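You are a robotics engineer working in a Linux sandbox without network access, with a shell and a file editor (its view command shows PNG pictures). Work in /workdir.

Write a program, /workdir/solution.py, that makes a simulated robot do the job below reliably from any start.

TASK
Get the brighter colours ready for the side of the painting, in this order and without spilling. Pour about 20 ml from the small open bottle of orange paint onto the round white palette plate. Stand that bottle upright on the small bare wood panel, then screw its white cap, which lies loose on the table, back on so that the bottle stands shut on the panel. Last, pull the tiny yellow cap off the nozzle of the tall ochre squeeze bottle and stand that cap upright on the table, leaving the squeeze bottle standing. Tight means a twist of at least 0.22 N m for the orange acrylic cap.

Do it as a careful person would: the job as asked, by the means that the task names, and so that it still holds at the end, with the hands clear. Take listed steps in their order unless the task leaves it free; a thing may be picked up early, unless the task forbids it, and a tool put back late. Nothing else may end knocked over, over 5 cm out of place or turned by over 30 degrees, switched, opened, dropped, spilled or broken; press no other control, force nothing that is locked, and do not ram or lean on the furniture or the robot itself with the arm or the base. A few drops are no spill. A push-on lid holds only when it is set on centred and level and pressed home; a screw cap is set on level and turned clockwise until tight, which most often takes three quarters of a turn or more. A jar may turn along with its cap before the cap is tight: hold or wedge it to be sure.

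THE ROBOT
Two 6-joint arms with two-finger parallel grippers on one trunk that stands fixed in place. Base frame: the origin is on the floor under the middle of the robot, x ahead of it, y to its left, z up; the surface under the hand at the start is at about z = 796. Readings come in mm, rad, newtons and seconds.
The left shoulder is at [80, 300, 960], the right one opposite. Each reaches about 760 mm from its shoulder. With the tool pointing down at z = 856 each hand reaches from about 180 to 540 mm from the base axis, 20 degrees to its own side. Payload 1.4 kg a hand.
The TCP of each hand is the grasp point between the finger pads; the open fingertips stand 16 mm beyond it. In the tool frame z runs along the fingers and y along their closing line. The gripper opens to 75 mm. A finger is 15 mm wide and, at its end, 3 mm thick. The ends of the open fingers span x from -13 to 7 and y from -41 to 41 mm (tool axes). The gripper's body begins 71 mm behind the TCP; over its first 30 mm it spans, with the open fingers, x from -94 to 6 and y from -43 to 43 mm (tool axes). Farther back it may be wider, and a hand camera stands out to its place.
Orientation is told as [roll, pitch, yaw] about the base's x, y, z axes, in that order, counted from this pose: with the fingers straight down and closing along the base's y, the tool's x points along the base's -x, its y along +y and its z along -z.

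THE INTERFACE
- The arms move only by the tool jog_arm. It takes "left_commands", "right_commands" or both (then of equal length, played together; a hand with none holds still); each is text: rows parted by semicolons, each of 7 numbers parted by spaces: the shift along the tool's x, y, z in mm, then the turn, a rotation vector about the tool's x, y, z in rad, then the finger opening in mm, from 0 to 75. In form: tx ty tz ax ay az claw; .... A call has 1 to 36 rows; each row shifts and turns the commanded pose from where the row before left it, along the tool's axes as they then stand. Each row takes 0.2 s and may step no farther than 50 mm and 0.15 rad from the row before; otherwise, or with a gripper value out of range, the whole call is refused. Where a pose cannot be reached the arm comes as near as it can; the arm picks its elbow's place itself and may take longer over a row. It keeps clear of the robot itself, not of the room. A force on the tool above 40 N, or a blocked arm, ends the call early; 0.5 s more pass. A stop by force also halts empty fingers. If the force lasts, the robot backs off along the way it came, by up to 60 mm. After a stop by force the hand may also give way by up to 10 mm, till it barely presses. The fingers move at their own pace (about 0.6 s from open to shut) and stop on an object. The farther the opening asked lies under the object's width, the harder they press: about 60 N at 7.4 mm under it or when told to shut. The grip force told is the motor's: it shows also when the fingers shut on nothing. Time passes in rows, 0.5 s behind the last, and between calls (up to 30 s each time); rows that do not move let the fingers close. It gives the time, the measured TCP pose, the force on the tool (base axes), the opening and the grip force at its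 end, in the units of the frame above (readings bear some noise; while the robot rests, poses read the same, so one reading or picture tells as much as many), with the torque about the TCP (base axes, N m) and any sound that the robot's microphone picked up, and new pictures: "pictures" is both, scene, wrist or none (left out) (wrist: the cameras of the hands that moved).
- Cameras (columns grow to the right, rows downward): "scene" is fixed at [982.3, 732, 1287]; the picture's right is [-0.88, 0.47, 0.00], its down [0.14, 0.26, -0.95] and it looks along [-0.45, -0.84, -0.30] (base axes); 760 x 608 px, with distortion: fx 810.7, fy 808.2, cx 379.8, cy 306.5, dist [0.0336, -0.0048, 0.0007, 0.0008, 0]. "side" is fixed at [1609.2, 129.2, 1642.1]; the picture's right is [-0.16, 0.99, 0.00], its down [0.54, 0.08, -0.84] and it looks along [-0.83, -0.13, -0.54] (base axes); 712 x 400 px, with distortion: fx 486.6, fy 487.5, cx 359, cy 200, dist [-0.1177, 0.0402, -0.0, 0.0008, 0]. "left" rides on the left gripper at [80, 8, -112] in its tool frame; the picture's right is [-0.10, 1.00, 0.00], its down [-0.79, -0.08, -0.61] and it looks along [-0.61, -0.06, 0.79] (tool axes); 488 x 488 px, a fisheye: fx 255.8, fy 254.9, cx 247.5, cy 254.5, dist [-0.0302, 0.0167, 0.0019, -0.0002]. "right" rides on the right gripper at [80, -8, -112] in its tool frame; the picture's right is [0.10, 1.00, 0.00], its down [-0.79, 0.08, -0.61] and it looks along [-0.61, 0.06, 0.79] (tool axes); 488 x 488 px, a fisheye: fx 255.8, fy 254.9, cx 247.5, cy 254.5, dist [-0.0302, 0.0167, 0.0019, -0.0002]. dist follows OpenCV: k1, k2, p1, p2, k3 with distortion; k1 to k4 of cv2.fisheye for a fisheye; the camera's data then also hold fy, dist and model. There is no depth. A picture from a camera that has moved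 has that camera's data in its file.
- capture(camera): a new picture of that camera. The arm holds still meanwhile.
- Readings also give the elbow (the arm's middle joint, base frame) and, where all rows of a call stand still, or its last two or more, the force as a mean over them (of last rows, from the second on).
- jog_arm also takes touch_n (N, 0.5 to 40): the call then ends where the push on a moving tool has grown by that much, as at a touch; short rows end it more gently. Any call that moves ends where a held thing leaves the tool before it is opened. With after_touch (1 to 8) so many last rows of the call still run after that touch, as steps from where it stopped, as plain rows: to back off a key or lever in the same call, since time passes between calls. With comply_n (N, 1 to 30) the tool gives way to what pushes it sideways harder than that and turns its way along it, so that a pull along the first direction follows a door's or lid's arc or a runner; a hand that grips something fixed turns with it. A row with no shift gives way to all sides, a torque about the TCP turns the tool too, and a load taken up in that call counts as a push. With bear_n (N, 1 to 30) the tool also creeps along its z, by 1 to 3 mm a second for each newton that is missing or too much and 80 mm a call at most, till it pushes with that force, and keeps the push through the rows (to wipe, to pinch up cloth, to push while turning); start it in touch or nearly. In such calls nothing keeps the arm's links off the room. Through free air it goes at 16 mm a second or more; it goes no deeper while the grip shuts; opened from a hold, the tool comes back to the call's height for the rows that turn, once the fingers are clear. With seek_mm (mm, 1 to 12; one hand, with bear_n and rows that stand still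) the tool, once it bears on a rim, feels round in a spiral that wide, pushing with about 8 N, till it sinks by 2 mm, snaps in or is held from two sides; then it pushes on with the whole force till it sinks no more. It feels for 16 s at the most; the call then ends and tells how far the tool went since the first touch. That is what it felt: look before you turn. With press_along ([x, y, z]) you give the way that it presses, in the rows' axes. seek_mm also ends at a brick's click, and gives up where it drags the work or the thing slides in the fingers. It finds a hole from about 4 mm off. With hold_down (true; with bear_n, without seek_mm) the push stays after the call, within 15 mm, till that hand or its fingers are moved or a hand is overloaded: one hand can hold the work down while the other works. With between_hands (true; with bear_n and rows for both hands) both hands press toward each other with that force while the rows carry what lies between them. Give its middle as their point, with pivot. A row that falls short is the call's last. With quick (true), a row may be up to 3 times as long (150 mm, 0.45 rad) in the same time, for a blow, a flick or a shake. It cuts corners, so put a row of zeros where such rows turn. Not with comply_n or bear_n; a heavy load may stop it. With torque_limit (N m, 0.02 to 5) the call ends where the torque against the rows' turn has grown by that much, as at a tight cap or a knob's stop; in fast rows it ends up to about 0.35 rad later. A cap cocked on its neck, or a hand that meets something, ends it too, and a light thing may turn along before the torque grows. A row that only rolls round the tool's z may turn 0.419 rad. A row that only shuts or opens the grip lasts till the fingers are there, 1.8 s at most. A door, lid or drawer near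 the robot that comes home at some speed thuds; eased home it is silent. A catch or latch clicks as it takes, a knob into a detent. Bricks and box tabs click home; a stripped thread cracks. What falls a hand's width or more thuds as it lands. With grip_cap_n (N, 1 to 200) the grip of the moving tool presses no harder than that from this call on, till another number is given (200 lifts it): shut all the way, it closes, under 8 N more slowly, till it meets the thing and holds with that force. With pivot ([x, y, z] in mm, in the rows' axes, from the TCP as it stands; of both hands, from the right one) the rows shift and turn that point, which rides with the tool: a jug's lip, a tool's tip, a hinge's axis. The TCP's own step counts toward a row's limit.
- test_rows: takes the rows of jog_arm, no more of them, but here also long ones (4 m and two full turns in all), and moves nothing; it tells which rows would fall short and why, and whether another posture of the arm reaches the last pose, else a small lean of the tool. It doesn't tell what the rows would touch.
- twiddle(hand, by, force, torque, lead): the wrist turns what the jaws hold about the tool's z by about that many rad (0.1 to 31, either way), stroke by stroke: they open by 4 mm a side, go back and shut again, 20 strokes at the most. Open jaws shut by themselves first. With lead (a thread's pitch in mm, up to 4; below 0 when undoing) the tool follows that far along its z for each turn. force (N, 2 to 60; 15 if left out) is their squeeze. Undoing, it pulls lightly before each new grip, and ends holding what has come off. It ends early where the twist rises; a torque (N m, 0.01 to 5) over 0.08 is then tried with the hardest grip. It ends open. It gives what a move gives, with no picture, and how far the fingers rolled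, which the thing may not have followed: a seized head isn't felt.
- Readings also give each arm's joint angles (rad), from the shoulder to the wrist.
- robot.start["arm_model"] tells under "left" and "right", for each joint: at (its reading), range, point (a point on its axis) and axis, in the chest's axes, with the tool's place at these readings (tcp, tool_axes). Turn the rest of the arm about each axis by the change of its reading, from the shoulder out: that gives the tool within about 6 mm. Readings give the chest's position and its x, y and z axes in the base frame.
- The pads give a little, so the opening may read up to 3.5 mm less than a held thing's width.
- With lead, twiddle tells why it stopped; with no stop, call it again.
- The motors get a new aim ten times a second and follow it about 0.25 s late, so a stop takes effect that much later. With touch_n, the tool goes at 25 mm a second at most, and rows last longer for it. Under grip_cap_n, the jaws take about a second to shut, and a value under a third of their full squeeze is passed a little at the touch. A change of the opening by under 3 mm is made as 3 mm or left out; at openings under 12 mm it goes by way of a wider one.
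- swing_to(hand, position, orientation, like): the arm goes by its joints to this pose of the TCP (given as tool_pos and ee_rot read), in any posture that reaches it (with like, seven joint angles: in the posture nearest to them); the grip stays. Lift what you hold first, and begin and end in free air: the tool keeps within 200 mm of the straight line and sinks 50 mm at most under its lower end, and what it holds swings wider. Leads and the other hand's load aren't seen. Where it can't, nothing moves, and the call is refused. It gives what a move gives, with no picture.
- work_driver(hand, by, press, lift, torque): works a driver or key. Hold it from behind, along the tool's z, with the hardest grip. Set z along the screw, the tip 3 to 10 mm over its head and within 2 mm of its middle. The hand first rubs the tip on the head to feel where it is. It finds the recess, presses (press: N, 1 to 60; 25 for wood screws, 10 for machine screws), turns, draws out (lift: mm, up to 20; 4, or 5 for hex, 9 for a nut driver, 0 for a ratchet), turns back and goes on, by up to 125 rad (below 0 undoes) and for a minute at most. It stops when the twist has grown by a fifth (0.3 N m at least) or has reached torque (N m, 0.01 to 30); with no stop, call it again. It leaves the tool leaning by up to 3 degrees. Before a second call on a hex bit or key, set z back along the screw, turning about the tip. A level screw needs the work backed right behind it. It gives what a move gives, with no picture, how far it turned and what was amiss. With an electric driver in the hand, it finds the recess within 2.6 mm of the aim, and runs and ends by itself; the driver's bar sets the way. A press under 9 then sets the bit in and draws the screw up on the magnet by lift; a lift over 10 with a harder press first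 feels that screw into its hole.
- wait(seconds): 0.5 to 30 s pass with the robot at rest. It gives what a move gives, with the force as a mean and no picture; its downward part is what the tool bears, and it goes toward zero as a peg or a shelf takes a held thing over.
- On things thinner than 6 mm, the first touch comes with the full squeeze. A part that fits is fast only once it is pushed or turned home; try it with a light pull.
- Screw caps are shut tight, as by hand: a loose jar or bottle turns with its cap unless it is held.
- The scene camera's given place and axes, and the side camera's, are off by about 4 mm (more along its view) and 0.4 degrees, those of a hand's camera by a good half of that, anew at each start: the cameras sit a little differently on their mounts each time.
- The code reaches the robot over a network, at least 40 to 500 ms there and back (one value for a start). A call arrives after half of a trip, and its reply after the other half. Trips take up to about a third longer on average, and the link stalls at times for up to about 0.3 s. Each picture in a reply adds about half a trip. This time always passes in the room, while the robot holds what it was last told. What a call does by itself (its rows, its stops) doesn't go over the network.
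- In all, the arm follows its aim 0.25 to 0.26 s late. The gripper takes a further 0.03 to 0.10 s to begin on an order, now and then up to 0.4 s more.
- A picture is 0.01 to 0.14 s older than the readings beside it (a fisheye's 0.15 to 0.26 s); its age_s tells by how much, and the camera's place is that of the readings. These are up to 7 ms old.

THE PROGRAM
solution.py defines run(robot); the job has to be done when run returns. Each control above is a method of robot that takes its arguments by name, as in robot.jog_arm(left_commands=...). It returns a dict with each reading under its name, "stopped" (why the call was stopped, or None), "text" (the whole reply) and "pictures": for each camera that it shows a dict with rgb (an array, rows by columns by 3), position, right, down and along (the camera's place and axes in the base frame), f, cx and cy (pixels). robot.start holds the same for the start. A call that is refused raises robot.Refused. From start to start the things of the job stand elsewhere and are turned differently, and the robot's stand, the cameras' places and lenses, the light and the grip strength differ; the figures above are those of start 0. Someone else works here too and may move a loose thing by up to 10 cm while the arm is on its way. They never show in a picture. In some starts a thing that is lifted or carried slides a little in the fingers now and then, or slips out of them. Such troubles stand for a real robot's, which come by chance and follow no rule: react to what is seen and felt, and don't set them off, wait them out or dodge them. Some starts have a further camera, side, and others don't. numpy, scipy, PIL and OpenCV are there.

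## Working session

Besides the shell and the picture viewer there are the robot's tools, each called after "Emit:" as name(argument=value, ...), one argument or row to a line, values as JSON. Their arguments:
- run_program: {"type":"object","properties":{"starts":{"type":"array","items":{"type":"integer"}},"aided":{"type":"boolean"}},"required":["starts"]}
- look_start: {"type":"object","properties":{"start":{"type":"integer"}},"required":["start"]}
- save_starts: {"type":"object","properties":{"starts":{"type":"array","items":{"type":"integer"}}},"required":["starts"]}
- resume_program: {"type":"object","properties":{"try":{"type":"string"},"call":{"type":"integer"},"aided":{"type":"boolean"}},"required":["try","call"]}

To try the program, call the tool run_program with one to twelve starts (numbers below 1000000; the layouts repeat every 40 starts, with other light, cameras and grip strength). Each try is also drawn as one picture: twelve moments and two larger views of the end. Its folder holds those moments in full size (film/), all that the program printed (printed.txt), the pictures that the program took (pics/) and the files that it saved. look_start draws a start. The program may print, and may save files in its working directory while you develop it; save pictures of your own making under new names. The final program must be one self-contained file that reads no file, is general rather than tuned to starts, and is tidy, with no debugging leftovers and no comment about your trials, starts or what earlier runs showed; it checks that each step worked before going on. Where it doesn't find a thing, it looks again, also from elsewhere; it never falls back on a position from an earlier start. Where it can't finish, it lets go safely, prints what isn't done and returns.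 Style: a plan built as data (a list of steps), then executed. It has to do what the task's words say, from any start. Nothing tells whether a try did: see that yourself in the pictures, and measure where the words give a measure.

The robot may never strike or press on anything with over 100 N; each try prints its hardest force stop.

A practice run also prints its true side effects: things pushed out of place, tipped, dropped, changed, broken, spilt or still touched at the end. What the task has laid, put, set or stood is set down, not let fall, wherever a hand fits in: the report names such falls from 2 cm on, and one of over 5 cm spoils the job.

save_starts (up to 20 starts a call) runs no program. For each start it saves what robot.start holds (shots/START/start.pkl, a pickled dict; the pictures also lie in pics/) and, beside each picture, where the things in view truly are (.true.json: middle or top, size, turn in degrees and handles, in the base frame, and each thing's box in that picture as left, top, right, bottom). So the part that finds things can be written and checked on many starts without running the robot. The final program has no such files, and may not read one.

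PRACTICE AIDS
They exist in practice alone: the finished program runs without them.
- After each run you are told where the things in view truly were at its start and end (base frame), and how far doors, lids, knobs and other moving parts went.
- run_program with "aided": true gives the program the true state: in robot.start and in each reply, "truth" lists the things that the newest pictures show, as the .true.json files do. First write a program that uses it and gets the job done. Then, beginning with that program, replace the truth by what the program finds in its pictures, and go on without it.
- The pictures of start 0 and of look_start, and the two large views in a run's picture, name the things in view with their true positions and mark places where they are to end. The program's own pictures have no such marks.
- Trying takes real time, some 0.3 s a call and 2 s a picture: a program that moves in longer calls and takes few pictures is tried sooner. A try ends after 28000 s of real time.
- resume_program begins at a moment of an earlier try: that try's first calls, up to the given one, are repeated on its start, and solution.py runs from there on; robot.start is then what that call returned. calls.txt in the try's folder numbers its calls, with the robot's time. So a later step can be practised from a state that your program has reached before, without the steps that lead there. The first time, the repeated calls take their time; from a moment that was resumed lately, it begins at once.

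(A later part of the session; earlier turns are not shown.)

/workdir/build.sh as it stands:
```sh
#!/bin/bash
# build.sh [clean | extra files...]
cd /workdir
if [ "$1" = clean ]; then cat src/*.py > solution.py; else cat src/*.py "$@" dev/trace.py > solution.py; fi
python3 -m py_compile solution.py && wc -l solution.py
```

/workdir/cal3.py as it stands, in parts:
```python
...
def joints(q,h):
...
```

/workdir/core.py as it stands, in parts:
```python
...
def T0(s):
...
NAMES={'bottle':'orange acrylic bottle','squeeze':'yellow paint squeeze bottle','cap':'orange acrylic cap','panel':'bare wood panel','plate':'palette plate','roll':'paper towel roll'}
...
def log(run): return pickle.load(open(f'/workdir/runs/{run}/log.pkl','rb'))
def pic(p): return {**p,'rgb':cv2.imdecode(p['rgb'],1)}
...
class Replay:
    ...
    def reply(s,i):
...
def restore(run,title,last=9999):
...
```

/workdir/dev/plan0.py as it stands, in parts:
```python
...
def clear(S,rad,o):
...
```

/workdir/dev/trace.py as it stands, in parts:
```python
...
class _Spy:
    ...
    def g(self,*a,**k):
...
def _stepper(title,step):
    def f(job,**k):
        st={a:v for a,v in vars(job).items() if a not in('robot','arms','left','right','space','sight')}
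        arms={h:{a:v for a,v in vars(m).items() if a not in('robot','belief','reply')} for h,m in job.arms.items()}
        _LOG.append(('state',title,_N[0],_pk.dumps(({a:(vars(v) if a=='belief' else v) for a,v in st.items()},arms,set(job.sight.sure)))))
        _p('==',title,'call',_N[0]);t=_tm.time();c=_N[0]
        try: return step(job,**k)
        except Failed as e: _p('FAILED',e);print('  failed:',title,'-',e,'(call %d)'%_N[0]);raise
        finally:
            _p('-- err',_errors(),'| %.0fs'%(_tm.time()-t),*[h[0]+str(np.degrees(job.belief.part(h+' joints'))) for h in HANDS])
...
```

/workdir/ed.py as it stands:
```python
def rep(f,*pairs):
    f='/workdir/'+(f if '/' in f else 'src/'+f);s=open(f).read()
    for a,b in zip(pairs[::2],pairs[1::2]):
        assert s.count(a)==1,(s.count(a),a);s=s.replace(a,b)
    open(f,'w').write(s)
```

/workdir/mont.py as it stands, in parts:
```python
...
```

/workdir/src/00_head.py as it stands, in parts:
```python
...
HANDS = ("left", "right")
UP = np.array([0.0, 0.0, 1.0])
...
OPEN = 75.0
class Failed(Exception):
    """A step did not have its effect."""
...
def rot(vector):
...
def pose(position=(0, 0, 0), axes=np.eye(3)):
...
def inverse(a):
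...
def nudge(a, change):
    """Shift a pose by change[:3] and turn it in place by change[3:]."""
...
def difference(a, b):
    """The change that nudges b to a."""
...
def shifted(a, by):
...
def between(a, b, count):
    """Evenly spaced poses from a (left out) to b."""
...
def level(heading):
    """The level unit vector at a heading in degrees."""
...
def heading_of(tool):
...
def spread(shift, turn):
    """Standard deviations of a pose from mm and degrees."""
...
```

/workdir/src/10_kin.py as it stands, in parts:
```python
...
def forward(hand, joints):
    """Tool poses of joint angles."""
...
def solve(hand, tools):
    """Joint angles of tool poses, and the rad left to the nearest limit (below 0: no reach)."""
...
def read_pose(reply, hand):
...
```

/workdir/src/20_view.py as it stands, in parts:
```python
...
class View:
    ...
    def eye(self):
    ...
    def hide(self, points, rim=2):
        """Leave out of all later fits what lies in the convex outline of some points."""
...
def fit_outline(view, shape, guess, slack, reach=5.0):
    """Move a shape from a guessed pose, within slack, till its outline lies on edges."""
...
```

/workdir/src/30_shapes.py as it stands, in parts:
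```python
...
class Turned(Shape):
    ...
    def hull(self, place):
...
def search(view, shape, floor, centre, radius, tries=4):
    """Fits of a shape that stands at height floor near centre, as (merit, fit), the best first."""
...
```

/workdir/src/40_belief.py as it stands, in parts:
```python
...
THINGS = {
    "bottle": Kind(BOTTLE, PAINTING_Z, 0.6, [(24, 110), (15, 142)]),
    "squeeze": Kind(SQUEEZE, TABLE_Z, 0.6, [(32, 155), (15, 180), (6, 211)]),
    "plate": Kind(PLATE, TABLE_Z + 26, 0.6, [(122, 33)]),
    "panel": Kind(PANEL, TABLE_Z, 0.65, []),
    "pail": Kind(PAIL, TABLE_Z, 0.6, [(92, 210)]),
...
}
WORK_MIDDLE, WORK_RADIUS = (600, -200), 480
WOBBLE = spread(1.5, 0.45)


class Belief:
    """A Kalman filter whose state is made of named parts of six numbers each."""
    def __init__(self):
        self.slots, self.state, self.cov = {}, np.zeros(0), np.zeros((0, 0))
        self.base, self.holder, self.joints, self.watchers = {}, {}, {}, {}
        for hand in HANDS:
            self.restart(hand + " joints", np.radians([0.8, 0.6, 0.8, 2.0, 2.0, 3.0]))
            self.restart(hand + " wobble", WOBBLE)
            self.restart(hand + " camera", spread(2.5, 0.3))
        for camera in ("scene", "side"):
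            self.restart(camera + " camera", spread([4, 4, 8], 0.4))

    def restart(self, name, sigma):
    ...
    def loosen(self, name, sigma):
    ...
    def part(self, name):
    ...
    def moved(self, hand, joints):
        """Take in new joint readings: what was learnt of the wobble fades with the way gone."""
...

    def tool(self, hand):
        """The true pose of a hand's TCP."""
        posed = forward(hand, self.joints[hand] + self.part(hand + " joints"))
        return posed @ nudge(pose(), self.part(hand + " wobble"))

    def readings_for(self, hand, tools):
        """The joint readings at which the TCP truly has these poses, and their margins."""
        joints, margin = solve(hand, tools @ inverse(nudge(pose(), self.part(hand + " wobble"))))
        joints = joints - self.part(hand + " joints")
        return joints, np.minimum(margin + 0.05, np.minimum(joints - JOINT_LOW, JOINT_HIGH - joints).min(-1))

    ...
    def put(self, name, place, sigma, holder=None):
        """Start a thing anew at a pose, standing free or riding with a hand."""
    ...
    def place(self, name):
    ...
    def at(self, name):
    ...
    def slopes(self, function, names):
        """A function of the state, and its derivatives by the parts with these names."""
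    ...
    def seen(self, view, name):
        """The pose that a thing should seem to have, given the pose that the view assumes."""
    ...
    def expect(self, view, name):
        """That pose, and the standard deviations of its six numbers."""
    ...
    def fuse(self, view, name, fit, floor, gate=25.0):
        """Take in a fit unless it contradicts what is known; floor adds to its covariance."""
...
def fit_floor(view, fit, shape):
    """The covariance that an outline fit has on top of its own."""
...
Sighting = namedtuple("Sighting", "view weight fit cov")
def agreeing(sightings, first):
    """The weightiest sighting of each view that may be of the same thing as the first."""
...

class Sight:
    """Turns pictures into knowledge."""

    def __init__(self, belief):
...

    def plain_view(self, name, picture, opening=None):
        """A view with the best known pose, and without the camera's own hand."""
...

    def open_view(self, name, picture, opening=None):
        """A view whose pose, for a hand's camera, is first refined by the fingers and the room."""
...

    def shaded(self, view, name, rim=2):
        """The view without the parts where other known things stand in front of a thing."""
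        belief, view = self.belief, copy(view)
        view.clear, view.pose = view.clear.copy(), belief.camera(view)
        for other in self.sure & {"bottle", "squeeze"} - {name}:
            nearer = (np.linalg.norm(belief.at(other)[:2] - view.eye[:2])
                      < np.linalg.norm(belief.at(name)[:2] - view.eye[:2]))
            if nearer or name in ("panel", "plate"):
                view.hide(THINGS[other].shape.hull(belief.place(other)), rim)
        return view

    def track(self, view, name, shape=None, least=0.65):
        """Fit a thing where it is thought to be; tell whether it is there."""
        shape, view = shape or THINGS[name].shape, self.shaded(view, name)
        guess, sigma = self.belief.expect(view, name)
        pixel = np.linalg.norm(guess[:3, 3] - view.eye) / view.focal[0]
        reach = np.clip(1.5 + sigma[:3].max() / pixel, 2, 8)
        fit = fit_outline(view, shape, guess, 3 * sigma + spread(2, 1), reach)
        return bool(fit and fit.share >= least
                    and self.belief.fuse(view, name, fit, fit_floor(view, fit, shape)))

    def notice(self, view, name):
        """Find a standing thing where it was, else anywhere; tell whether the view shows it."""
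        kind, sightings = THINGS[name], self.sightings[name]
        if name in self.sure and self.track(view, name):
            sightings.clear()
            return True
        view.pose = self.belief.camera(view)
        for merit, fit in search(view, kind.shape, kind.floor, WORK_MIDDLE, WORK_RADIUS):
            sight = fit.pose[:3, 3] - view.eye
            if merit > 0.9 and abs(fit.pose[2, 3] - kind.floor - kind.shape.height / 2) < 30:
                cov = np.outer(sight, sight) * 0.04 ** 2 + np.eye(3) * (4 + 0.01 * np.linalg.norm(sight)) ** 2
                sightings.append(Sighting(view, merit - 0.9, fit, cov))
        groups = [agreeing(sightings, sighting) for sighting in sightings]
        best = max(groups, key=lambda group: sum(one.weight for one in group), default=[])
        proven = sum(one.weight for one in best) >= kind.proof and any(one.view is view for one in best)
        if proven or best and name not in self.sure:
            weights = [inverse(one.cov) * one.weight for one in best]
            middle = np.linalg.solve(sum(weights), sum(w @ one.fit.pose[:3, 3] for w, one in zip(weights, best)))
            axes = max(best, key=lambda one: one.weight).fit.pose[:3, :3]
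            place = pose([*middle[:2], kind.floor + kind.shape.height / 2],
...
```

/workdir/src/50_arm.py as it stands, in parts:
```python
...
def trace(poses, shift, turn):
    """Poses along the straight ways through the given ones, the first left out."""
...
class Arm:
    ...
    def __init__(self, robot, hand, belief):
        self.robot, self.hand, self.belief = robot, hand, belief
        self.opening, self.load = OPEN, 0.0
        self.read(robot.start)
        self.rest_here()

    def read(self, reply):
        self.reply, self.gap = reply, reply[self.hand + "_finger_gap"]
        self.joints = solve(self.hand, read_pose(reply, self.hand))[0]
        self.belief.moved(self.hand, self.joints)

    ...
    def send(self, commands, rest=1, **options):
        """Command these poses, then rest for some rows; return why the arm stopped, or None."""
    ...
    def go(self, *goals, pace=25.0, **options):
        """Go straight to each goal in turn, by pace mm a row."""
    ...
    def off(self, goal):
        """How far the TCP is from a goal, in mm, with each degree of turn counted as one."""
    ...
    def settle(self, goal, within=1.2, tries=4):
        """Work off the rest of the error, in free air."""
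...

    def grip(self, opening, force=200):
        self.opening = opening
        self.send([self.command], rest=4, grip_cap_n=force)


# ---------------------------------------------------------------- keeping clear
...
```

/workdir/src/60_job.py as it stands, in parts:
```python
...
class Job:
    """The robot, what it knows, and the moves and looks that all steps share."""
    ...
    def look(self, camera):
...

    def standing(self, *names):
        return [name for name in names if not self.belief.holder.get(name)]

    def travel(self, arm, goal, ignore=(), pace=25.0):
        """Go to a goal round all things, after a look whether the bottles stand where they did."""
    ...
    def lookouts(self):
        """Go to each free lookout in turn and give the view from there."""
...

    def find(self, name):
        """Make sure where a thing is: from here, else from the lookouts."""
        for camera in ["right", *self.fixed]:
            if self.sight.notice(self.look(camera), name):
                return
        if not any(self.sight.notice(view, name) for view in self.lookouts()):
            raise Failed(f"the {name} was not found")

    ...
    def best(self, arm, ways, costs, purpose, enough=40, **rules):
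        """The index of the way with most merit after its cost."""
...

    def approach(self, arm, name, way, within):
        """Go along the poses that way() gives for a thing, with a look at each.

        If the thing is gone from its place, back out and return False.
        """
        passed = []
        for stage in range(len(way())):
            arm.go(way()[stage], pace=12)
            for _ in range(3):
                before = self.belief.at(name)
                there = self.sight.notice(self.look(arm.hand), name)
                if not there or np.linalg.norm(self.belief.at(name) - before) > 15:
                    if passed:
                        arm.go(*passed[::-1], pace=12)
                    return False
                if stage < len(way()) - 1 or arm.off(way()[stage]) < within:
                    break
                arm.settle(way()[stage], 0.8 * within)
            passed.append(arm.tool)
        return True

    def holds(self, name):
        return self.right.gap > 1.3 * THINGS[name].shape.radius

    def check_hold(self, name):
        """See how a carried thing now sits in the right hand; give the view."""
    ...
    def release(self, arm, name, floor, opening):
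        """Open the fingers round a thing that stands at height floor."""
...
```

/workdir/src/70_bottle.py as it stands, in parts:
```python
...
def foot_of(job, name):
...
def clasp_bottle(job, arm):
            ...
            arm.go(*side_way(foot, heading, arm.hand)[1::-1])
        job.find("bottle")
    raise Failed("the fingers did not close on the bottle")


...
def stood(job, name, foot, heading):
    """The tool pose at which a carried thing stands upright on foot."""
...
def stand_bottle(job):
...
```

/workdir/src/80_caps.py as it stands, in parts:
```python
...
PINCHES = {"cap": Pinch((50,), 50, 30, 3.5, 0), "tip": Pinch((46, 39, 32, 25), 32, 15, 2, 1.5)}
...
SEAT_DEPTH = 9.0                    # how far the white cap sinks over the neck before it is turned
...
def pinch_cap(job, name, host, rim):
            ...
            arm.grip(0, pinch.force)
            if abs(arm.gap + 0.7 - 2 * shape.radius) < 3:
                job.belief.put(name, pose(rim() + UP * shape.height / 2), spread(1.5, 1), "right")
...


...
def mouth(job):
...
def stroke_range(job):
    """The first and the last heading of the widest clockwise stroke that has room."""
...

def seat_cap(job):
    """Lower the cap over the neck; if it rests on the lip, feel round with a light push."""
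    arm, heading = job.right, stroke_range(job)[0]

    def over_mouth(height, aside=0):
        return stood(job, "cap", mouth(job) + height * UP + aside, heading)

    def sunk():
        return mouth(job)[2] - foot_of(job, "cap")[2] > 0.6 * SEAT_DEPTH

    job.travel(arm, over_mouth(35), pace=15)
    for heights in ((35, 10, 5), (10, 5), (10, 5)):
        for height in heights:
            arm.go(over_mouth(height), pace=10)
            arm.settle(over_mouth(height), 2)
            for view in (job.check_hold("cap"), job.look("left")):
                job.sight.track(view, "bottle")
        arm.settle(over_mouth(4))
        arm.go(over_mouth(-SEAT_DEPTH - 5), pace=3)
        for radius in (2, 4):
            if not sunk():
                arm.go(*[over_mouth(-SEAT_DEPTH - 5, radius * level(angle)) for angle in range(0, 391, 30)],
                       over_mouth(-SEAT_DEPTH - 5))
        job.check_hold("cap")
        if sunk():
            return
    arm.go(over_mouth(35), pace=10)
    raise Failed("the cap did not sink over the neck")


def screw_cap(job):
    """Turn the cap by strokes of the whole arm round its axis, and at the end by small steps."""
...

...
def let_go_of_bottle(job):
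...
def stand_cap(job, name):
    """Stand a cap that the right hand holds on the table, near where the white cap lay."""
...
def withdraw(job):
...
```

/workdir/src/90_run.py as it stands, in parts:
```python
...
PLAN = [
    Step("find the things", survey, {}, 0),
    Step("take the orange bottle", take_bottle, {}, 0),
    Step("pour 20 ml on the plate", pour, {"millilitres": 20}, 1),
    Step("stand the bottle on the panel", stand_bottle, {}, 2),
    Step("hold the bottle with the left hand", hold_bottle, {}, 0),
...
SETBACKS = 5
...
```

```bash
cd /workdir && python3 - <<'E'
from ed import rep
rep('40_belief.py','''            self.restart(hand + " joints", np.radians([0.8, 0.6, 0.8, 2.0, 2.0, 3.0]))
''','''            self.restart(hand + " joints", JOINT_OFFSETS)
            self.restart(hand + " flange", FLANGE_OFFSET)
''','''WOBBLE = spread(1.5, 0.45)
''','''JOINT_OFFSETS = np.radians([0.45, 0.9, 0.5, 1.3, 1.3, 2.9])
FLANGE_OFFSET, WOBBLE = spread(4.5, 1), spread(1.5, 0.45)
''','''    def tool(self, hand):
        """The true pose of a hand's TCP."""
        posed = forward(hand, self.joints[hand] + self.part(hand + " joints"))
        return posed @ nudge(pose(), self.part(hand + " wobble"))
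''','''    def slant(self, hand):
        """How the hand sits on its arm: a lasting offset, and a wobble that changes with posture."""
        return nudge(pose(), self.part(hand + " flange") + self.part(hand + " wobble"))

    def tool(self, hand):
        """The true pose of a hand's TCP."""
        return forward(hand, self.joints[hand] + self.part(hand + " joints")) @ self.slant(hand)
''','''tools @ inverse(nudge(pose(), self.part(hand + " wobble")))''','''tools @ inverse(self.slant(hand))''')
E
cat > t25.py <<'E'
"open-loop replay of a log's looks: innovations and errors under other priors"
import core
from core import *
import copy as cp
def prep(run):
    L=log(run);C=[e[1:] for e in L if e[0]=='call'];ev=[];last=0;truth={}
    fus={}
    for e in L:
        if e[0]=='fuse': fus.setdefault((e[1],e[2]),[]).append(e[3])
    j=restore(run,'find') if 0 else None
    return C,fus
def evaluate(run,pri):
    C,fus=prep(run);core.JOINT_OFFSETS,core.FLANGE_OFFSET,core.WOBBLE=pri
    b=Belief();S=Sight(b);gap={};chis=[];errs=[];tr={};T=T0(int(run.split('start')[1])%40);q={}
    for n,c in enumerate(C):
        r=c[2]
        for t in r.get('truth',[]) or []: tr[t['name']]=t
        for h in HANDS:
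            if h+'_tool_pos' in r and (n==0 or h+'_commands' in c[1]): b.moved(h,solve(h,read_pose(r,h))[0]);gap[h]=r[h+'_finger_gap']
        for cam in [k for k in('scene','side','left','right') if (n,k) in fus]:
            v=S.open_view(cam,pic(r['pictures'][cam]),gap.get(cam))
            for name in dict.fromkeys(fus[(n,cam)]):
                if name not in NAMES or name=='roll': continue
                c0=np.array(tr[NAMES[name]]['centre'],float);k=THINGS[name]
                z=k.floor+k.shape.height/2
                if name in('bottle','cap') and (abs(c0[2]-z)>5.5 or 20<gap['right']<48): continue
                if name in b.base and name in('bottle','cap') and np.linalg.norm(c0-LAST[name])>8: S.sure.discard(name)
                LAST[name]=c0
                if name not in S.sure: S.notice(v,name);continue
                v2=S.shaded(v,name);g,sg=b.expect(v2,name)
                F=search(v2,k.shape,k.floor,g[:2,3],45,1)
                if not F or F[0][0]<1.1: continue
                f=fit_outline(v2,k.shape,F[0][1].pose,3*sg+spread(6,1),2.5)
                if not f or f.share<.7: continue
                miss,J=b.slopes(lambda:difference(b.seen(v2,name),f.pose),(cam,name,None));Sg=J@b.cov@J.T+inverse(f.information)+fit_floor(v2,f,k.shape)
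                if cam in HANDS: chis.append((miss[:3]@np.linalg.solve(Sg[:3,:3],miss[:3]),np.linalg.slogdet(Sg[:3,:3])[1],np.linalg.norm(miss[:3]),cam=='left'))
                b.fuse(v2,name,f,fit_floor(v2,f,k.shape),60)
    x=np.array(chis);e=[(b.at(n)-tr[NAMES[n]]['centre'])[:2] for n in('squeeze','panel','plate')]
    return '%s n%d nll %.0f chi %.1f max %.0f miss %.1f maxL %.0f err %s'%(run[4:],len(x),(np.minimum(x[:,0],25)+x[:,1]).sum()/2,np.minimum(x[:,0],25).mean(),x[:,0].max(),x[:,2].mean(),(x[:,0]*x[:,3]).max(),np.mean(e,0).round())
LAST={}
P={'old':(np.radians([.8,.6,.8,2,2,3]),spread(.01,.01),spread(1.5,.45)),'new':(np.radians([.45,.9,.5,1.3,1.3,2.9]),spread(4.5,1),spread(1.5,.45)),'new2':(np.radians([.5,.9,.6,1.3,1.3,2.9]),spread(4.5,1),spread(2.5,.6))}
for run in sys.argv[1:]:
    for k,p in P.items(): print('%5s'%k,evaluate(run,p),flush=True)
E
(timeout 560 python3 t25.py 018_start5 018_start8 > o1.txt &  timeout 560 python3 t25.py 018_start10 016_start16 > o2.txt; wait); cat o1.txt o2.txt
```

```text
  old start5 n27 nll 163 chi 5.4 max 63 miss 8.9 maxL 63 err [-5. -2.]
  new start5 n27 nll 137 chi 3.4 max 29 miss 6.9 maxL 29 err [-9.  1.]
 new2 start5 n27 nll 143 chi 3.0 max 23 miss 7.3 maxL 23 err [-7. -0.]
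  old start8 n26 nll 114 chi 2.3 max 8 miss 5.5 maxL 2 err [8. 2.]
  new start8 n26 nll 114 chi 1.9 max 7 miss 5.2 maxL 1 err [6. 2.]
 new2 start8 n26 nll 119 chi 1.5 max 7 miss 5.5 maxL 2 err [6. 0.]Traceback (most recent call last):
  File "/workdir/t25.py", line 43, in <module>
    for k,p in P.items(): print('%5s'%k,evaluate(run,p),flush=True)
                                        ~~~~~~~~^^^^^^^
  File "/workdir/t25.py", line 21, in evaluate
    v=S.open_view(cam,pic(r['pictures'][cam]),gap.get(cam))
                          ~~~~~~~~~~~~~^^^^^
KeyError: 'right'
```

```bash
cd /workdir && grep -c flange src/40_belief.py && python3 - <<'E'
from ed import rep
rep('40_belief.py','spread(4.5, 1), spread(1.5, 0.45)','spread(4.5, 1), spread(2, 0.5)',
'''WORK_MIDDLE, WORK_RADIUS = (600, -200), 480
''','''WORK_MIDDLE, WORK_RADIUS = (600, -200), 480
NEAR_RADIUS = 170       # how far round its last place a thing is sought first
''')
s=open('src/40_belief.py').read()
a=s.index('    def shaded')
s=s[:a]+'''    def shaded(self, view, name, rim=2):
        """The view without the parts where other known things stand in front of a thing."""
        belief, view = self.belief, copy(view)
        view.clear, view.pose = view.clear.copy(), belief.camera(view)
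        for other in self.sure & {"bottle", "squeeze"} - {name}:
            nearer = (np.linalg.norm(belief.at(other)[:2] - view.eye[:2]) + 15
                      < np.linalg.norm(belief.at(name)[:2] - view.eye[:2]))
            if nearer or name in ("panel", "plate"):
                view.hide(THINGS[other].shape.hull(belief.place(other)), rim)
        return view

    def track(self, view, name, start=None):
        """Fit a thing where it is thought to be, or from a start nearby; tell whether it is there."""
        shape, view = THINGS[name].shape, self.shaded(view, name)
        guess, sigma = self.belief.expect(view, name)
        pixel = np.linalg.norm(guess[:3, 3] - view.eye) / view.focal[0]
        reach = np.clip(1.5 + sigma[:3].max() / pixel, 2, 8)
        if start is not None:
            guess, reach = pose(start, guess[:3, :3]), 3
        fit = fit_outline(view, shape, guess, 3 * sigma + spread(2, 1), reach)
        return bool(fit and fit.share >= 0.65 and self.belief.fuse(view, name, fit, fit_floor(view, fit, shape)))

    def gather(self, view, name):
        """Search a view for a thing; give the sightings, of all views so far, that agree best."""
        kind, sightings = THINGS[name], self.sightings[name]
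        view.pose = self.belief.camera(view)
        sightings[:] = [one for one in sightings if np.linalg.norm(one.view.eye - view.eye) > 30]
        region = (self.belief.at(name), NEAR_RADIUS) if name in self.sure else (WORK_MIDDLE, WORK_RADIUS)
        for merit, fit in search(view, kind.shape, kind.floor, *region):
            sight = fit.pose[:3, 3] - view.eye
            if merit > 0.9 and abs(fit.pose[2, 3] - kind.floor - kind.shape.height / 2) < 30:
                cov = np.outer(sight, sight) * 0.04 ** 2 + np.eye(3) * (4 + 0.01 * np.linalg.norm(sight)) ** 2
                sightings.append(Sighting(view, merit - 0.9, fit, cov))
        groups = [agreeing(sightings, sighting) for sighting in sightings]
        return max(groups, key=lambda group: sum(one.weight for one in group), default=[])

    def notice(self, view, name):
        """Find a standing thing where it was, else elsewhere; tell whether the view shows it."""
        kind, known = THINGS[name], name in self.sure
        found = known and self.track(view, name)
        if not found:
            group = self.gather(view, name)
            own = [one.fit.pose[:3, 3] for one in group if one.view is view]
            if known and own and self.track(view, name, own[0]):
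                found = True
            else:
                found = bool(own) and sum(one.weight for one in group) >= kind.proof
                if found or group and not known:
                    self.belief.put(name, mean_place(group, kind),
                                    spread([20, 20, 2], [2, 2, 5] if name == "plate" else [0.2, 0.2, 5]))
                if found:
                    self.sure.add(name)
                    self.track(view, name, own[0])
        if found:
            self.sightings[name].clear()
        return found
'''
s=s.replace('''class Sight:''','''def mean_place(sightings, kind):
    """The pose of a standing thing that suits its sightings best."""
    weights = [inverse(one.cov) * one.weight for one in sightings]
    middle = np.linalg.solve(sum(weights), sum(w @ one.fit.pose[:3, 3] for w, one in zip(weights, sightings)))
    axes = max(sightings, key=lambda one: one.weight).fit.pose[:3, :3]
    return pose([*middle[:2], kind.floor + kind.shape.height / 2], rot(UP * np.arctan2(axes[1, 0], axes[0, 0])))


class Sight:''')
open('src/40_belief.py','w').write(s)

rep('50_arm.py','''        self.reply, self.gap = reply, reply[self.hand + "_finger_gap"]
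''','''        self.reply, self.gap = reply, reply[self.hand + "_finger_gap"]
        self.emptied = self.emptied or "left the tool" in (reply.get("stopped") or "")
''','''        self.opening, self.load = OPEN, 0.0
''','''        self.opening, self.load, self.emptied = OPEN, 0.0, False
''','''        self.send([self.command], rest=4, grip_cap_n=force)
''','''        self.send([self.command], rest=4, grip_cap_n=force)
        self.emptied = False
''')
rep('60_job.py','''    def find(self, name):
        """Make sure where a thing is: from here, else from the lookouts."""
        for camera in ["right", *self.fixed]:
            if self.sight.notice(self.look(camera), name):
                return
        if not any(''','''    def find(self, name, hand="right"):
        """Make sure where a thing is: near its last place from here, else anywhere from the lookouts."""
        for camera in dict.fromkeys([hand, "right", *self.fixed]):
            if name in self.sight.sure and self.sight.notice(self.look(camera), name):
                return
        self.sight.forget(name)
        if not any(''',
'''        return self.right.gap > 1.3 * THINGS[name].shape.radius
''','''        return not self.right.emptied and abs(self.right.gap + 1 - 2 * THINGS[name].shape.radius) < 3.5
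''','''np.linalg.norm(self.belief.at(name) - before) > 15:''','''np.linalg.norm(self.belief.at(name) - before) > (25 if passed else 40):''')
rep('40_belief.py','''    def plain_view(''','''    def forget(self, name):
        self.sure.discard(name)
        self.sightings[name].clear()

    def plain_view(''')
rep('70_bottle.py','''        job.find("bottle")
    raise Failed("the fingers''','''        job.find("bottle", arm.hand)
    raise Failed("the fingers''')
rep('80_caps.py','''            if abs(arm.gap + 0.7 - 2 * shape.radius) < 3:''','''            if job.holds(name):''')
s=open('src/80_caps.py').read()
a=s.index('def seat_cap');b=s.index('def screw_cap')
s=s[:a]+'''def seat_cap(job):
    """Lower the cap over the neck; if it keeps landing on the lip, feel round for the way in."""
    arm, heading = job.right, stroke_range(job)[0]

    def over_mouth(height):
        return stood(job, "cap", mouth(job) + height * UP, heading)

    def sunk():
        return mouth(job)[2] - foot_of(job, "cap")[2] > 0.6 * SEAT_DEPTH

    job.travel(arm, over_mouth(35), pace=15)
    for attempt in range(6):
        for height in (6,) if attempt else (35, 12, 6):
            arm.go(over_mouth(height), pace=10)
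            job.sight.track(job.check_hold("cap"), "bottle")
        arm.settle(over_mouth(4), 1)
        arm.go(over_mouth(-SEAT_DEPTH - 4), pace=4)
        if attempt and not sunk():
            arm.seek()
        job.check_hold("cap")
        if sunk():
            return
    arm.go(over_mouth(35), pace=10)
    raise Failed("the cap did not sink over the neck")


'''+s[b:]
open('src/80_caps.py','w').write(s)
rep('50_arm.py','''    def grip(self''','''    def seek(self):
        """Feel round for a way down. That leaves the command unknown, so push on till a stop resets it."""
        down = -self.command[2, :3]
        stopped = self.send([self.command], rest=4, bear_n=5, seek_mm=4, press_along=down.tolist())
        for _ in range(3):
            stopped = stopped or self.send(between(self.command, shifted(self.command, -12 * UP), 4), touch_n=1)

    def grip(self''')
s=open('src/90_run.py').read()
s=s[:s.index('def run')]+'''def recover(job):
    """After a setback: open the right hand if it has lost its load, and draw it back."""
    arm, belief = job.right, job.belief
    for name in job.carried():
        if not job.holds(name):
            arm.load = 0
            job.release(arm, name, THINGS[name].floor, OPEN if name == "bottle" else PINCHES[name].opening)
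            belief.loosen(name, spread([6, 6, 1], 0))
            back = -level(heading_of(arm.goal))
            arm.go(shifted(arm.goal, 70 * back + 10 * UP if name == "bottle" else 20 * back + 40 * UP), pace=12)


def put_down(job):
    """Give up safely: set down what is carried and take both hands away."""
    for name in job.carried():
        if name == "bottle":
            stand_bottle(job)
        else:
            stand_cap(job, name)
    if job.left.opening < OPEN:
        let_go_of_bottle(job)
    withdraw(job)


def attempt(job, title, action, arguments):
    """Do one step; tell whether it worked."""
    try:
        action(job, **arguments)
    except (Failed, job.robot.Refused) as error:
        print(f"Could not {title}: {error}.")
        return False
    return True


def run(robot):
    job, index, setbacks = Job(robot), 0, 0
    while index < len(PLAN):
        step = PLAN[index]
        if attempt(job, step.title, step.action, step.arguments):
            index += 1
            continue
        setbacks += 1
        attempt(job, "draw back", recover, {})
        if setbacks > SETBACKS:
            attempt(job, "let go safely", put_down, {})
            print("Not done:", "; ".join(later.title for later in PLAN[index:]) + ".")
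            return
        index -= step.back
    print("All done.")
'''
open('src/90_run.py','w').write(s)
rep('60_job.py','''    def standing(self''','''    def carried(self):
        return [name for name, holder in self.belief.holder.items() if holder]

    def standing(self''')
rep('dev/trace.py',"print('  failed:',title,'-',e,'(call %d)'%_N[0]);raise","print('  (call %d)'%_N[0],end=' ');raise")
E
./build.sh && timeout 400 python3 fake.py 3 2>&1 | tail -4 | cut -c1-200
```

```text
2
1825 solution.py
  (call 65) Could not find the things: not found: cap.
  (call 78) Could not find the things: not found: cap.
Not done: find the things; take the orange bottle; pour 20 ml on the plate; stand the bottle on the panel; hold the bottle with the left hand; take the white cap; set the white cap on the neck; screw 
3 calls 32 74.98772859573364
```

```bash
cd /workdir && python3 - <<'E'
s=open('src/60_job.py').read()
a=s.index('    def approach');b=s.index('    def holds')
s=s[:a]+'''    def approach(self, arm, name, way, within):
        """Go along the three poses that way() gives for a thing, with a look at each.

        If the thing is gone from its place, back out and return False.
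        """
        passed = []
        for stage, (tolerance, leeway) in enumerate(((12, 40), (5, 20), (within, 10))):
            if stage:
                arm.go(way()[stage], pace=12)
            for _ in range(4):
                before = self.belief.at(name)
                there = self.sight.notice(self.look(arm.hand), name)
                if not there or np.linalg.norm(self.belief.at(name) - before) > leeway:
                    if passed:
                        arm.go(*passed[::-1], pace=12)
                    return False
                if arm.off(way()[stage]) < tolerance:
                    break
                arm.settle(way()[stage], 0.8 * tolerance)
            passed.append(arm.tool)
        return True

'''+s[b:]
open('src/60_job.py','w').write(s)
E
./build.sh
```

```text
1826 solution.py
```

Emit:
run_program(
  starts=[5,8,11,13,14,17],
  aided=true,
)

```text
start 5: the program ran to its end; ended at 483 s after 255 calls; force stops 0; side effects: none; picture: runs/019_start5/film.png
truly, at the start (base frame, mm): orange acrylic bottle middle [394.0, -9.0, 871.0], turned 66.0 degrees; palette plate middle [800.0, -202.0, 816.0], turned -90.0 degrees; bare wood panel middle [508.0, -243.0, 804.0], turned -4.0 degrees; yellow paint squeeze bottle middle [631.0, -317.0, 903.0], turned 96.0 degrees; green flat brush middle [452.0, 357.0, 810.0], turned 28.0 degrees; orange acrylic cap middle [500.0, -360.0, 808.0], turned -90.0 degrees; nozzle cap middle [631.0, -317.0, 1005.0], turned 96.0 degrees; black pencil middle [605.0, 488.0, 804.0], turned 4.0 degrees; red tube plug middle [546.0, 546.0, 810.0], turned 12.0 degrees; gesso jar lid middle [488.0, 588.0, 829.0], turned -90.0 degrees; gesso jar middle [488.0, 588.0, 816.0],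 turned -90.0 degrees; paper towel roll middle [691.0, -413.0, 939.0], turned -90.0 degrees; taped painting middle [670.0, 158.0, 802.0], turned -92.0 degrees; clear brush guard middle [617.0, 532.0, 806.0], turned 13.0 degrees; roll's loose sheet middle [689.0, -448.0, 940.0], its own corners [[732.0, -407.0, 801.0], [636.0, -438.0, 800.0], [627.0, -429.0, 1076.0], [726.0, -396.0, 1078.0]], 7% lying open; brown pointed brush middle [623.0, 564.0, 808.0], turned -168.0 degrees
truly, at the end (base frame, mm): orange acrylic bottle middle [490.0, -231.0, 875.0], turned -74.0 degrees; palette plate middle [800.0, -202.0, 816.0], turned -90.0 degrees; bare wood panel middle [508.0, -243.0, 804.0], turned -4.0 degrees; yellow paint squeeze bottle middle [631.0, -317.0, 903.0], turned 95.0 degrees; orange acrylic cap middle [490.0, -231.0, 937.0], turned 30.0 degrees; green flat brush middle [452.0, 357.0, 810.0], turned 28.0 degrees; nozzle cap middle [500.0, -356.0, 805.0], turned 165.0 degrees; paper towel roll middle [691.0, -413.0, 939.0], turned -90.0 degrees; roll's loose sheet middle [689.0, -448.0, 940.0], its own corners [[732.0, -407.0, 801.0], [636.0, -438.0, 800.0], [627.0, -429.0, 1076.0], [726.0, -396.0, 1078.0]], 7% lying open; black pencil middle [605.0, 488.0, 804.0], turned 4.0 degrees; red tube plug middle [546.0, 546.0, 810.0], turned 12.0 degrees; gesso jar lid middle [488.0, 588.0, 829.0], turned -90.0 degrees; gesso jar middle [488.0, 588.0, 816.0], turned -90.0 degrees; taped painting middle [670.0, 158.0, 802.0], turned -92.0 degrees; clear brush guard middle [617.0, 532.0, 806.0], turned 13.0 degrees; brown pointed brush middle [623.0, 564.0, 808.0], turned -168.0 degrees
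truly, parts that move: pail's wire loop turns from 0 (shut) to 85 (open) degrees: -0 at the start, -0 to -0 on the way, -0 at the end
About 21 ml of paint lie on the plate.
The white cap is tight: it stood a twist of 0.88 N m.
All done.

start 8: the program ran to its end; ended at 369 s after 202 calls; force stops 0; side effects: none; picture: runs/019_start8/film.png
truly, at the start (base frame, mm): orange acrylic bottle middle [470.0, -20.0, 871.0], turned -90.0 degrees; palette plate middle [750.0, -152.0, 816.0], turned -90.0 degrees; bare wood panel middle [457.0, -183.0, 804.0], turned -102.0 degrees; yellow paint squeeze bottle middle [605.0, -262.0, 903.0], turned -90.0 degrees; orange acrylic cap middle [450.0, -310.0, 808.0], turned -90.0 degrees; green flat brush middle [402.0, 407.0, 810.0], turned 28.0 degrees; nozzle cap middle [605.0, -262.0, 1005.0], turned -90.0 degrees; taped painting middle [620.0, 208.0, 802.0], turned -92.0 degrees; paper towel roll middle [641.0, -363.0, 939.0], turned -90.0 degrees; roll's loose sheet middle [639.0, -398.0, 940.0], its own corners [[682.0, -357.0, 801.0], [586.0, -388.0, 800.0], [577.0, -379.0, 1076.0], [676.0, -346.0, 1078.0]], 7% lying open; black pencil middle [555.0, 538.0, 804.0], turned 4.0 degrees; red tube plug middle [496.0, 596.0, 810.0], turned 12.0 degrees; clear brush guard middle [567.0, 582.0, 806.0], turned 13.0 degrees; gesso jar lid middle [438.0, 638.0, 829.0], turned -90.0 degrees; gesso jar middle [438.0, 638.0, 816.0], turned -90.0 degrees; brown pointed brush middle [573.0, 614.0, 808.0], turned -168.0 degrees
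truly, at the end (base frame, mm): orange acrylic bottle middle [456.0, -174.0, 875.0], turned 139.0 degrees; palette plate middle [750.0, -152.0, 816.0], turned -90.0 degrees; bare wood panel middle [457.0, -182.0, 804.0], turned -102.0 degrees; yellow paint squeeze bottle middle [604.0, -262.0, 903.0], turned -90.0 degrees; orange acrylic cap middle [456.0, -174.0, 937.0], turned 4.0 degrees; nozzle cap middle [451.0, -310.0, 805.0], turned -2.0 degrees; green flat brush middle [402.0, 407.0, 810.0], turned 28.0 degrees; paper towel roll middle [641.0, -363.0, 939.0], turned -90.0 degrees; roll's loose sheet middle [639.0, -398.0, 940.0], its own corners [[682.0, -357.0, 801.0], [586.0, -388.0, 800.0], [577.0, -379.0, 1076.0], [676.0, -346.0, 1078.0]], 7% lying open; taped painting middle [620.0, 208.0, 802.0], turned -92.0 degrees; black pencil middle [555.0, 538.0, 804.0], turned 4.0 degrees; red tube plug middle [496.0, 596.0, 810.0], turned 12.0 degrees; black flat brush middle [772.0, -401.0, 902.0], turned 87.0 degrees; gesso jar lid middle [438.0, 638.0, 829.0], turned -90.0 degrees; clear brush guard middle [567.0, 582.0, 806.0], turned 13.0 degrees; gesso jar middle [438.0, 638.0, 816.0], turned -90.0 degrees
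truly, parts that move: pail's wire loop turns from 0 (shut) to 85 (open) degrees: -0 at the start, -0 to -0 on the way, -0 at the end; teal spray bottle trigger turns from 0 (shut) to 18 (open) degrees: -0 at the start, -0 to -0 on the way, -0 at the end
About 21 ml of paint lie on the plate.
The white cap is tight: it stood a twist of 0.76 N m.
All done.

start 11: the program ran to its end; ended at 362 s after 209 calls; force stops 0; side effects: none; picture: runs/019_start11/film.png
truly, at the start (base frame, mm): orange acrylic bottle middle [354.0, 70.0, 871.0], turned 78.0 degrees; palette plate middle [750.0, -152.0, 816.0], turned -90.0 degrees; bare wood panel middle [472.0, -194.0, 804.0], turned 12.0 degrees; yellow paint squeeze bottle middle [605.0, -262.0, 903.0], turned -90.0 degrees; orange acrylic cap middle [450.0, -310.0, 808.0], turned -90.0 degrees; green flat brush middle [402.0, 407.0, 810.0], turned 28.0 degrees; nozzle cap middle [605.0, -262.0, 1005.0], turned -90.0 degrees; taped painting middle [620.0, 208.0, 802.0], turned -92.0 degrees; paper towel roll middle [641.0, -363.0, 939.0], turned -90.0 degrees; roll's loose sheet middle [639.0, -398.0, 940.0], its own corners [[682.0, -357.0, 801.0], [586.0, -388.0, 800.0], [577.0, -379.0, 1076.0], [676.0, -346.0, 1078.0]], 7% lying open; black pencil middle [555.0, 538.0, 804.0], turned 4.0 degrees; red tube plug middle [496.0, 596.0, 810.0], turned 12.0 degrees; clear brush guard middle [567.0, 582.0, 806.0], turned 13.0 degrees; gesso jar lid middle [438.0, 638.0, 829.0], turned -90.0 degrees; gesso jar middle [438.0, 638.0, 816.0], turned -90.0 degrees; brown pointed brush middle [573.0, 614.0, 808.0], turned -168.0 degrees
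truly, at the end (base frame, mm): orange acrylic bottle middle [477.0, -198.0, 875.0], turned -57.0 degrees; palette plate middle [750.0, -152.0, 816.0], turned -90.0 degrees; bare wood panel middle [472.0, -194.0, 804.0], turned 12.0 degrees; yellow paint squeeze bottle middle [603.0, -262.0, 903.0], turned -88.0 degrees; orange acrylic cap middle [477.0, -198.0, 937.0], turned 33.0 degrees; nozzle cap middle [460.0, -313.0, 805.0], turned 19.0 degrees; green flat brush middle [402.0, 407.0, 810.0], turned 28.0 degrees; paper towel roll middle [641.0, -363.0, 939.0], turned -90.0 degrees; roll's loose sheet middle [639.0, -398.0, 940.0], its own corners [[682.0, -357.0, 801.0], [586.0, -388.0, 800.0], [577.0, -379.0, 1076.0], [676.0, -346.0, 1078.0]], 7% lying open; taped painting middle [620.0, 208.0, 802.0], turned -92.0 degrees; black pencil middle [555.0, 538.0, 804.0], turned 4.0 degrees; red tube plug middle [496.0, 596.0, 810.0], turned 12.0 degrees; gesso jar lid middle [438.0, 638.0, 829.0], turned -90.0 degrees; clear brush guard middle [567.0, 582.0, 806.0], turned 13.0 degrees; gesso jar middle [438.0, 638.0, 816.0], turned -90.0 degrees; black flat brush middle [772.0, -401.0, 902.0], turned 87.0 degrees
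truly, parts that move: pail's wire loop turns from 0 (shut) to 85 (open) degrees: -0 at the start, -0 to -0 on the way, -0 at the end; teal spray bottle trigger turns from 0 (shut) to 18 (open) degrees: -0 at the start, -0 to -0 on the way, -0 at the end
About 20 ml of paint lie on the plate.
The white cap is tight: it stood a twist of 0.86 N m.
All done.

start 13: the program ran to its end; ended at 360 s after 213 calls; force stops 0; side effects: none; picture: runs/019_start13/film.png
truly, at the start (base frame, mm): orange acrylic bottle middle [332.0, -79.0, 871.0], turned 147.0 degrees; palette plate middle [750.0, -202.0, 816.0], turned -90.0 degrees; bare wood panel middle [471.0, -227.0, 804.0], turned 104.0 degrees; yellow paint squeeze bottle middle [521.0, -377.0, 903.0], turned -102.0 degrees; green flat brush middle [402.0, 357.0, 810.0], turned 28.0 degrees; orange acrylic cap middle [450.0, -360.0, 808.0], turned -90.0 degrees; nozzle cap middle [521.0, -377.0, 1005.0], turned -102.0 degrees; black pencil middle [555.0, 488.0, 804.0], turned 4.0 degrees; paper towel roll middle [641.0, -413.0, 939.0], turned -90.0 degrees; taped painting middle [620.0, 158.0, 802.0], turned -92.0 degrees; red tube plug middle [496.0, 546.0, 810.0], turned 12.0 degrees; roll's loose sheet middle [639.0, -448.0, 940.0], its own corners [[682.0, -407.0, 801.0], [586.0, -438.0, 800.0], [577.0, -429.0, 1076.0], [676.0, -396.0, 1078.0]], 7% lying open; gesso jar lid middle [438.0, 588.0, 829.0], turned -90.0 degrees; clear brush guard middle [567.0, 532.0, 806.0], turned 13.0 degrees; gesso jar middle [438.0, 588.0, 816.0], turned -90.0 degrees; brown pointed brush middle [573.0, 564.0, 808.0], turned -168.0 degrees
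truly, at the end (base frame, mm): orange acrylic bottle middle [471.0, -232.0, 875.0], turned 5.0 degrees; palette plate middle [750.0, -202.0, 816.0], turned -90.0 degrees; bare wood panel middle [472.0, -227.0, 804.0], turned 104.0 degrees; yellow paint squeeze bottle middle [520.0, -377.0, 903.0], turned -103.0 degrees; orange acrylic cap middle [471.0, -232.0, 937.0], turned 104.0 degrees; nozzle cap middle [428.0, -362.0, 805.0], turned -92.0 degrees; green flat brush middle [402.0, 357.0, 810.0], turned 28.0 degrees; paper towel roll middle [641.0, -413.0, 939.0], turned -90.0 degrees; roll's loose sheet middle [639.0, -448.0, 940.0], its own corners [[682.0, -407.0, 801.0], [586.0, -438.0, 800.0], [577.0, -429.0, 1076.0], [676.0, -396.0, 1078.0]], 7% lying open; black pencil middle [555.0, 488.0, 804.0], turned 4.0 degrees; taped painting middle [620.0, 158.0, 802.0], turned -92.0 degrees; red tube plug middle [496.0, 546.0, 810.0], turned 12.0 degrees; gesso jar lid middle [438.0, 588.0, 829.0], turned -90.0 degrees; clear brush guard middle [567.0, 532.0, 806.0], turned 13.0 degrees; gesso jar middle [438.0, 588.0, 816.0], turned -90.0 degrees; brown pointed brush middle [573.0, 564.0, 808.0], turned -168.0 degrees
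truly, parts that move: pail's wire loop turns from 0 (shut) to 85 (open) degrees: -0 at the start, -0 to -0 on the way, -0 at the end
About 19 ml of paint lie on the plate.
The white cap is tight: it stood a twist of 0.66 N m.
All done.

start 14: the program ran to its end; ended at 334 s after 193 calls; force stops 0; side effects: none; picture: runs/019_start14/film.png
truly, at the start (base frame, mm): orange acrylic bottle middle [470.0, -20.0, 871.0], turned -90.0 degrees; palette plate middle [750.0, -152.0, 816.0], turned -90.0 degrees; bare wood panel middle [446.0, -201.0, 804.0], turned 87.0 degrees; yellow paint squeeze bottle middle [605.0, -262.0, 903.0], turned -90.0 degrees; orange acrylic cap middle [450.0, -310.0, 808.0], turned -90.0 degrees; green flat brush middle [402.0, 407.0, 810.0], turned 28.0 degrees; nozzle cap middle [605.0, -262.0, 1005.0], turned -90.0 degrees; taped painting middle [620.0, 208.0, 802.0], turned -92.0 degrees; paper towel roll middle [641.0, -363.0, 939.0], turned -90.0 degrees; roll's loose sheet middle [639.0, -398.0, 940.0], its own corners [[682.0, -357.0, 801.0], [586.0, -388.0, 800.0], [577.0, -379.0, 1076.0], [676.0, -346.0, 1078.0]], 7% lying open; black pencil middle [555.0, 538.0, 804.0], turned 4.0 degrees; red tube plug middle [496.0, 596.0, 810.0], turned 12.0 degrees; clear brush guard middle [567.0, 582.0, 806.0], turned 13.0 degrees; gesso jar lid middle [438.0, 638.0, 829.0], turned -90.0 degrees; gesso jar middle [438.0, 638.0, 816.0], turned -90.0 degrees; brown pointed brush middle [573.0, 614.0, 808.0], turned -168.0 degrees
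truly, at the end (base frame, mm): orange acrylic bottle middle [450.0, -198.0, 875.0], turned 152.0 degrees; palette plate middle [750.0, -152.0, 816.0], turned -90.0 degrees; bare wood panel middle [447.0, -200.0, 804.0], turned 87.0 degrees; yellow paint squeeze bottle middle [604.0, -262.0, 903.0], turned -90.0 degrees; orange acrylic cap middle [450.0, -198.0, 937.0], turned 18.0 degrees; nozzle cap middle [451.0, -312.0, 805.0], turned 12.0 degrees; green flat brush middle [402.0, 407.0, 810.0], turned 28.0 degrees; paper towel roll middle [641.0, -363.0, 939.0], turned -90.0 degrees; roll's loose sheet middle [639.0, -398.0, 940.0], its own corners [[682.0, -357.0, 801.0], [586.0, -388.0, 800.0], [577.0, -379.0, 1076.0], [676.0, -346.0, 1078.0]], 7% lying open; taped painting middle [620.0, 208.0, 802.0], turned -92.0 degrees; black pencil middle [555.0, 538.0, 804.0], turned 4.0 degrees; red tube plug middle [496.0, 596.0, 810.0], turned 12.0 degrees; clear brush guard middle [567.0, 582.0, 806.0], turned 13.0 degrees; black flat brush middle [772.0, -401.0, 902.0], turned 87.0 degrees; gesso jar middle [438.0, 638.0, 816.0], turned -90.0 degrees; brown pointed brush middle [573.0, 614.0, 808.0], turned -168.0 degrees
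truly, parts that move: pail's wire loop turns from 0 (shut) to 85 (open) degrees: -0 at the start, -0 to -0 on the way, -0 at the end; teal spray bottle trigger turns from 0 (shut) to 18 (open) degrees: -0 at the start, -0 to -0 on the way, -0 at the end
About 18 ml of paint lie on the plate.
The white cap is tight: it stood a twist of 0.94 N m.
All done.

start 17: the program ran to its end; ended at 367 s after 189 calls; force stops 0; side effects: none; picture: runs/019_start17/film.png
truly, at the start (base frame, mm): orange acrylic bottle middle [520.0, -20.0, 871.0], turned -90.0 degrees; palette plate middle [800.0, -152.0, 816.0], turned -90.0 degrees; bare wood panel middle [490.0, -185.0, 804.0], turned 0.0 degrees; yellow paint squeeze bottle middle [612.0, -232.0, 903.0], turned -83.0 degrees; orange acrylic cap middle [500.0, -310.0, 808.0], turned -90.0 degrees; green flat brush middle [452.0, 407.0, 810.0], turned 28.0 degrees; nozzle cap middle [612.0, -232.0, 1005.0], turned -83.0 degrees; taped painting middle [670.0, 208.0, 802.0], turned -92.0 degrees; paper towel roll middle [691.0, -363.0, 939.0], turned -90.0 degrees; roll's loose sheet middle [689.0, -398.0, 940.0], its own corners [[732.0, -357.0, 801.0], [636.0, -388.0, 800.0], [627.0, -379.0, 1076.0], [726.0, -346.0, 1078.0]], 7% lying open; black pencil middle [605.0, 538.0, 804.0], turned 4.0 degrees; red tube plug middle [546.0, 596.0, 810.0], turned 12.0 degrees; gesso jar lid middle [488.0, 638.0, 829.0], turned -90.0 degrees; gesso jar middle [488.0, 638.0, 816.0], turned -90.0 degrees; clear brush guard middle [617.0, 582.0, 806.0], turned 13.0 degrees; brown pointed brush middle [623.0, 614.0, 808.0], turned -168.0 degrees
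truly, at the end (base frame, mm): orange acrylic bottle middle [481.0, -185.0, 875.0], turned -172.0 degrees; palette plate middle [800.0, -152.0, 816.0], turned -90.0 degrees; bare wood panel middle [490.0, -185.0, 804.0], turned 0.0 degrees; yellow paint squeeze bottle middle [612.0, -232.0, 903.0], turned -83.0 degrees; orange acrylic cap middle [481.0, -185.0, 937.0], turned 22.0 degrees; nozzle cap middle [497.0, -311.0, 805.0], turned -29.0 degrees; green flat brush middle [452.0, 407.0, 810.0], turned 28.0 degrees; paper towel roll middle [691.0, -363.0, 939.0], turned -90.0 degrees; roll's loose sheet middle [689.0, -398.0, 940.0], its own corners [[732.0, -357.0, 801.0], [636.0, -388.0, 800.0], [627.0, -379.0, 1076.0], [726.0, -346.0, 1078.0]], 7% lying open; taped painting middle [670.0, 208.0, 802.0], turned -92.0 degrees; black pencil middle [605.0, 538.0, 804.0], turned 4.0 degrees; red tube plug middle [546.0, 596.0, 810.0], turned 12.0 degrees; gesso jar lid middle [488.0, 638.0, 829.0], turned -90.0 degrees; gesso jar middle [488.0, 638.0, 816.0], turned -90.0 degrees; clear brush guard middle [617.0, 582.0, 806.0], turned 13.0 degrees; brown pointed brush middle [623.0, 614.0, 808.0], turned -168.0 degrees
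truly, parts that move: pail's wire loop turns from 0 (shut) to 85 (open) degrees: -0 at the start, -0 to -0 on the way, -0 at the end
About 18 ml of paint lie on the plate.
The white cap is tight: it stood a twist of 1.12 N m.
All done.
```

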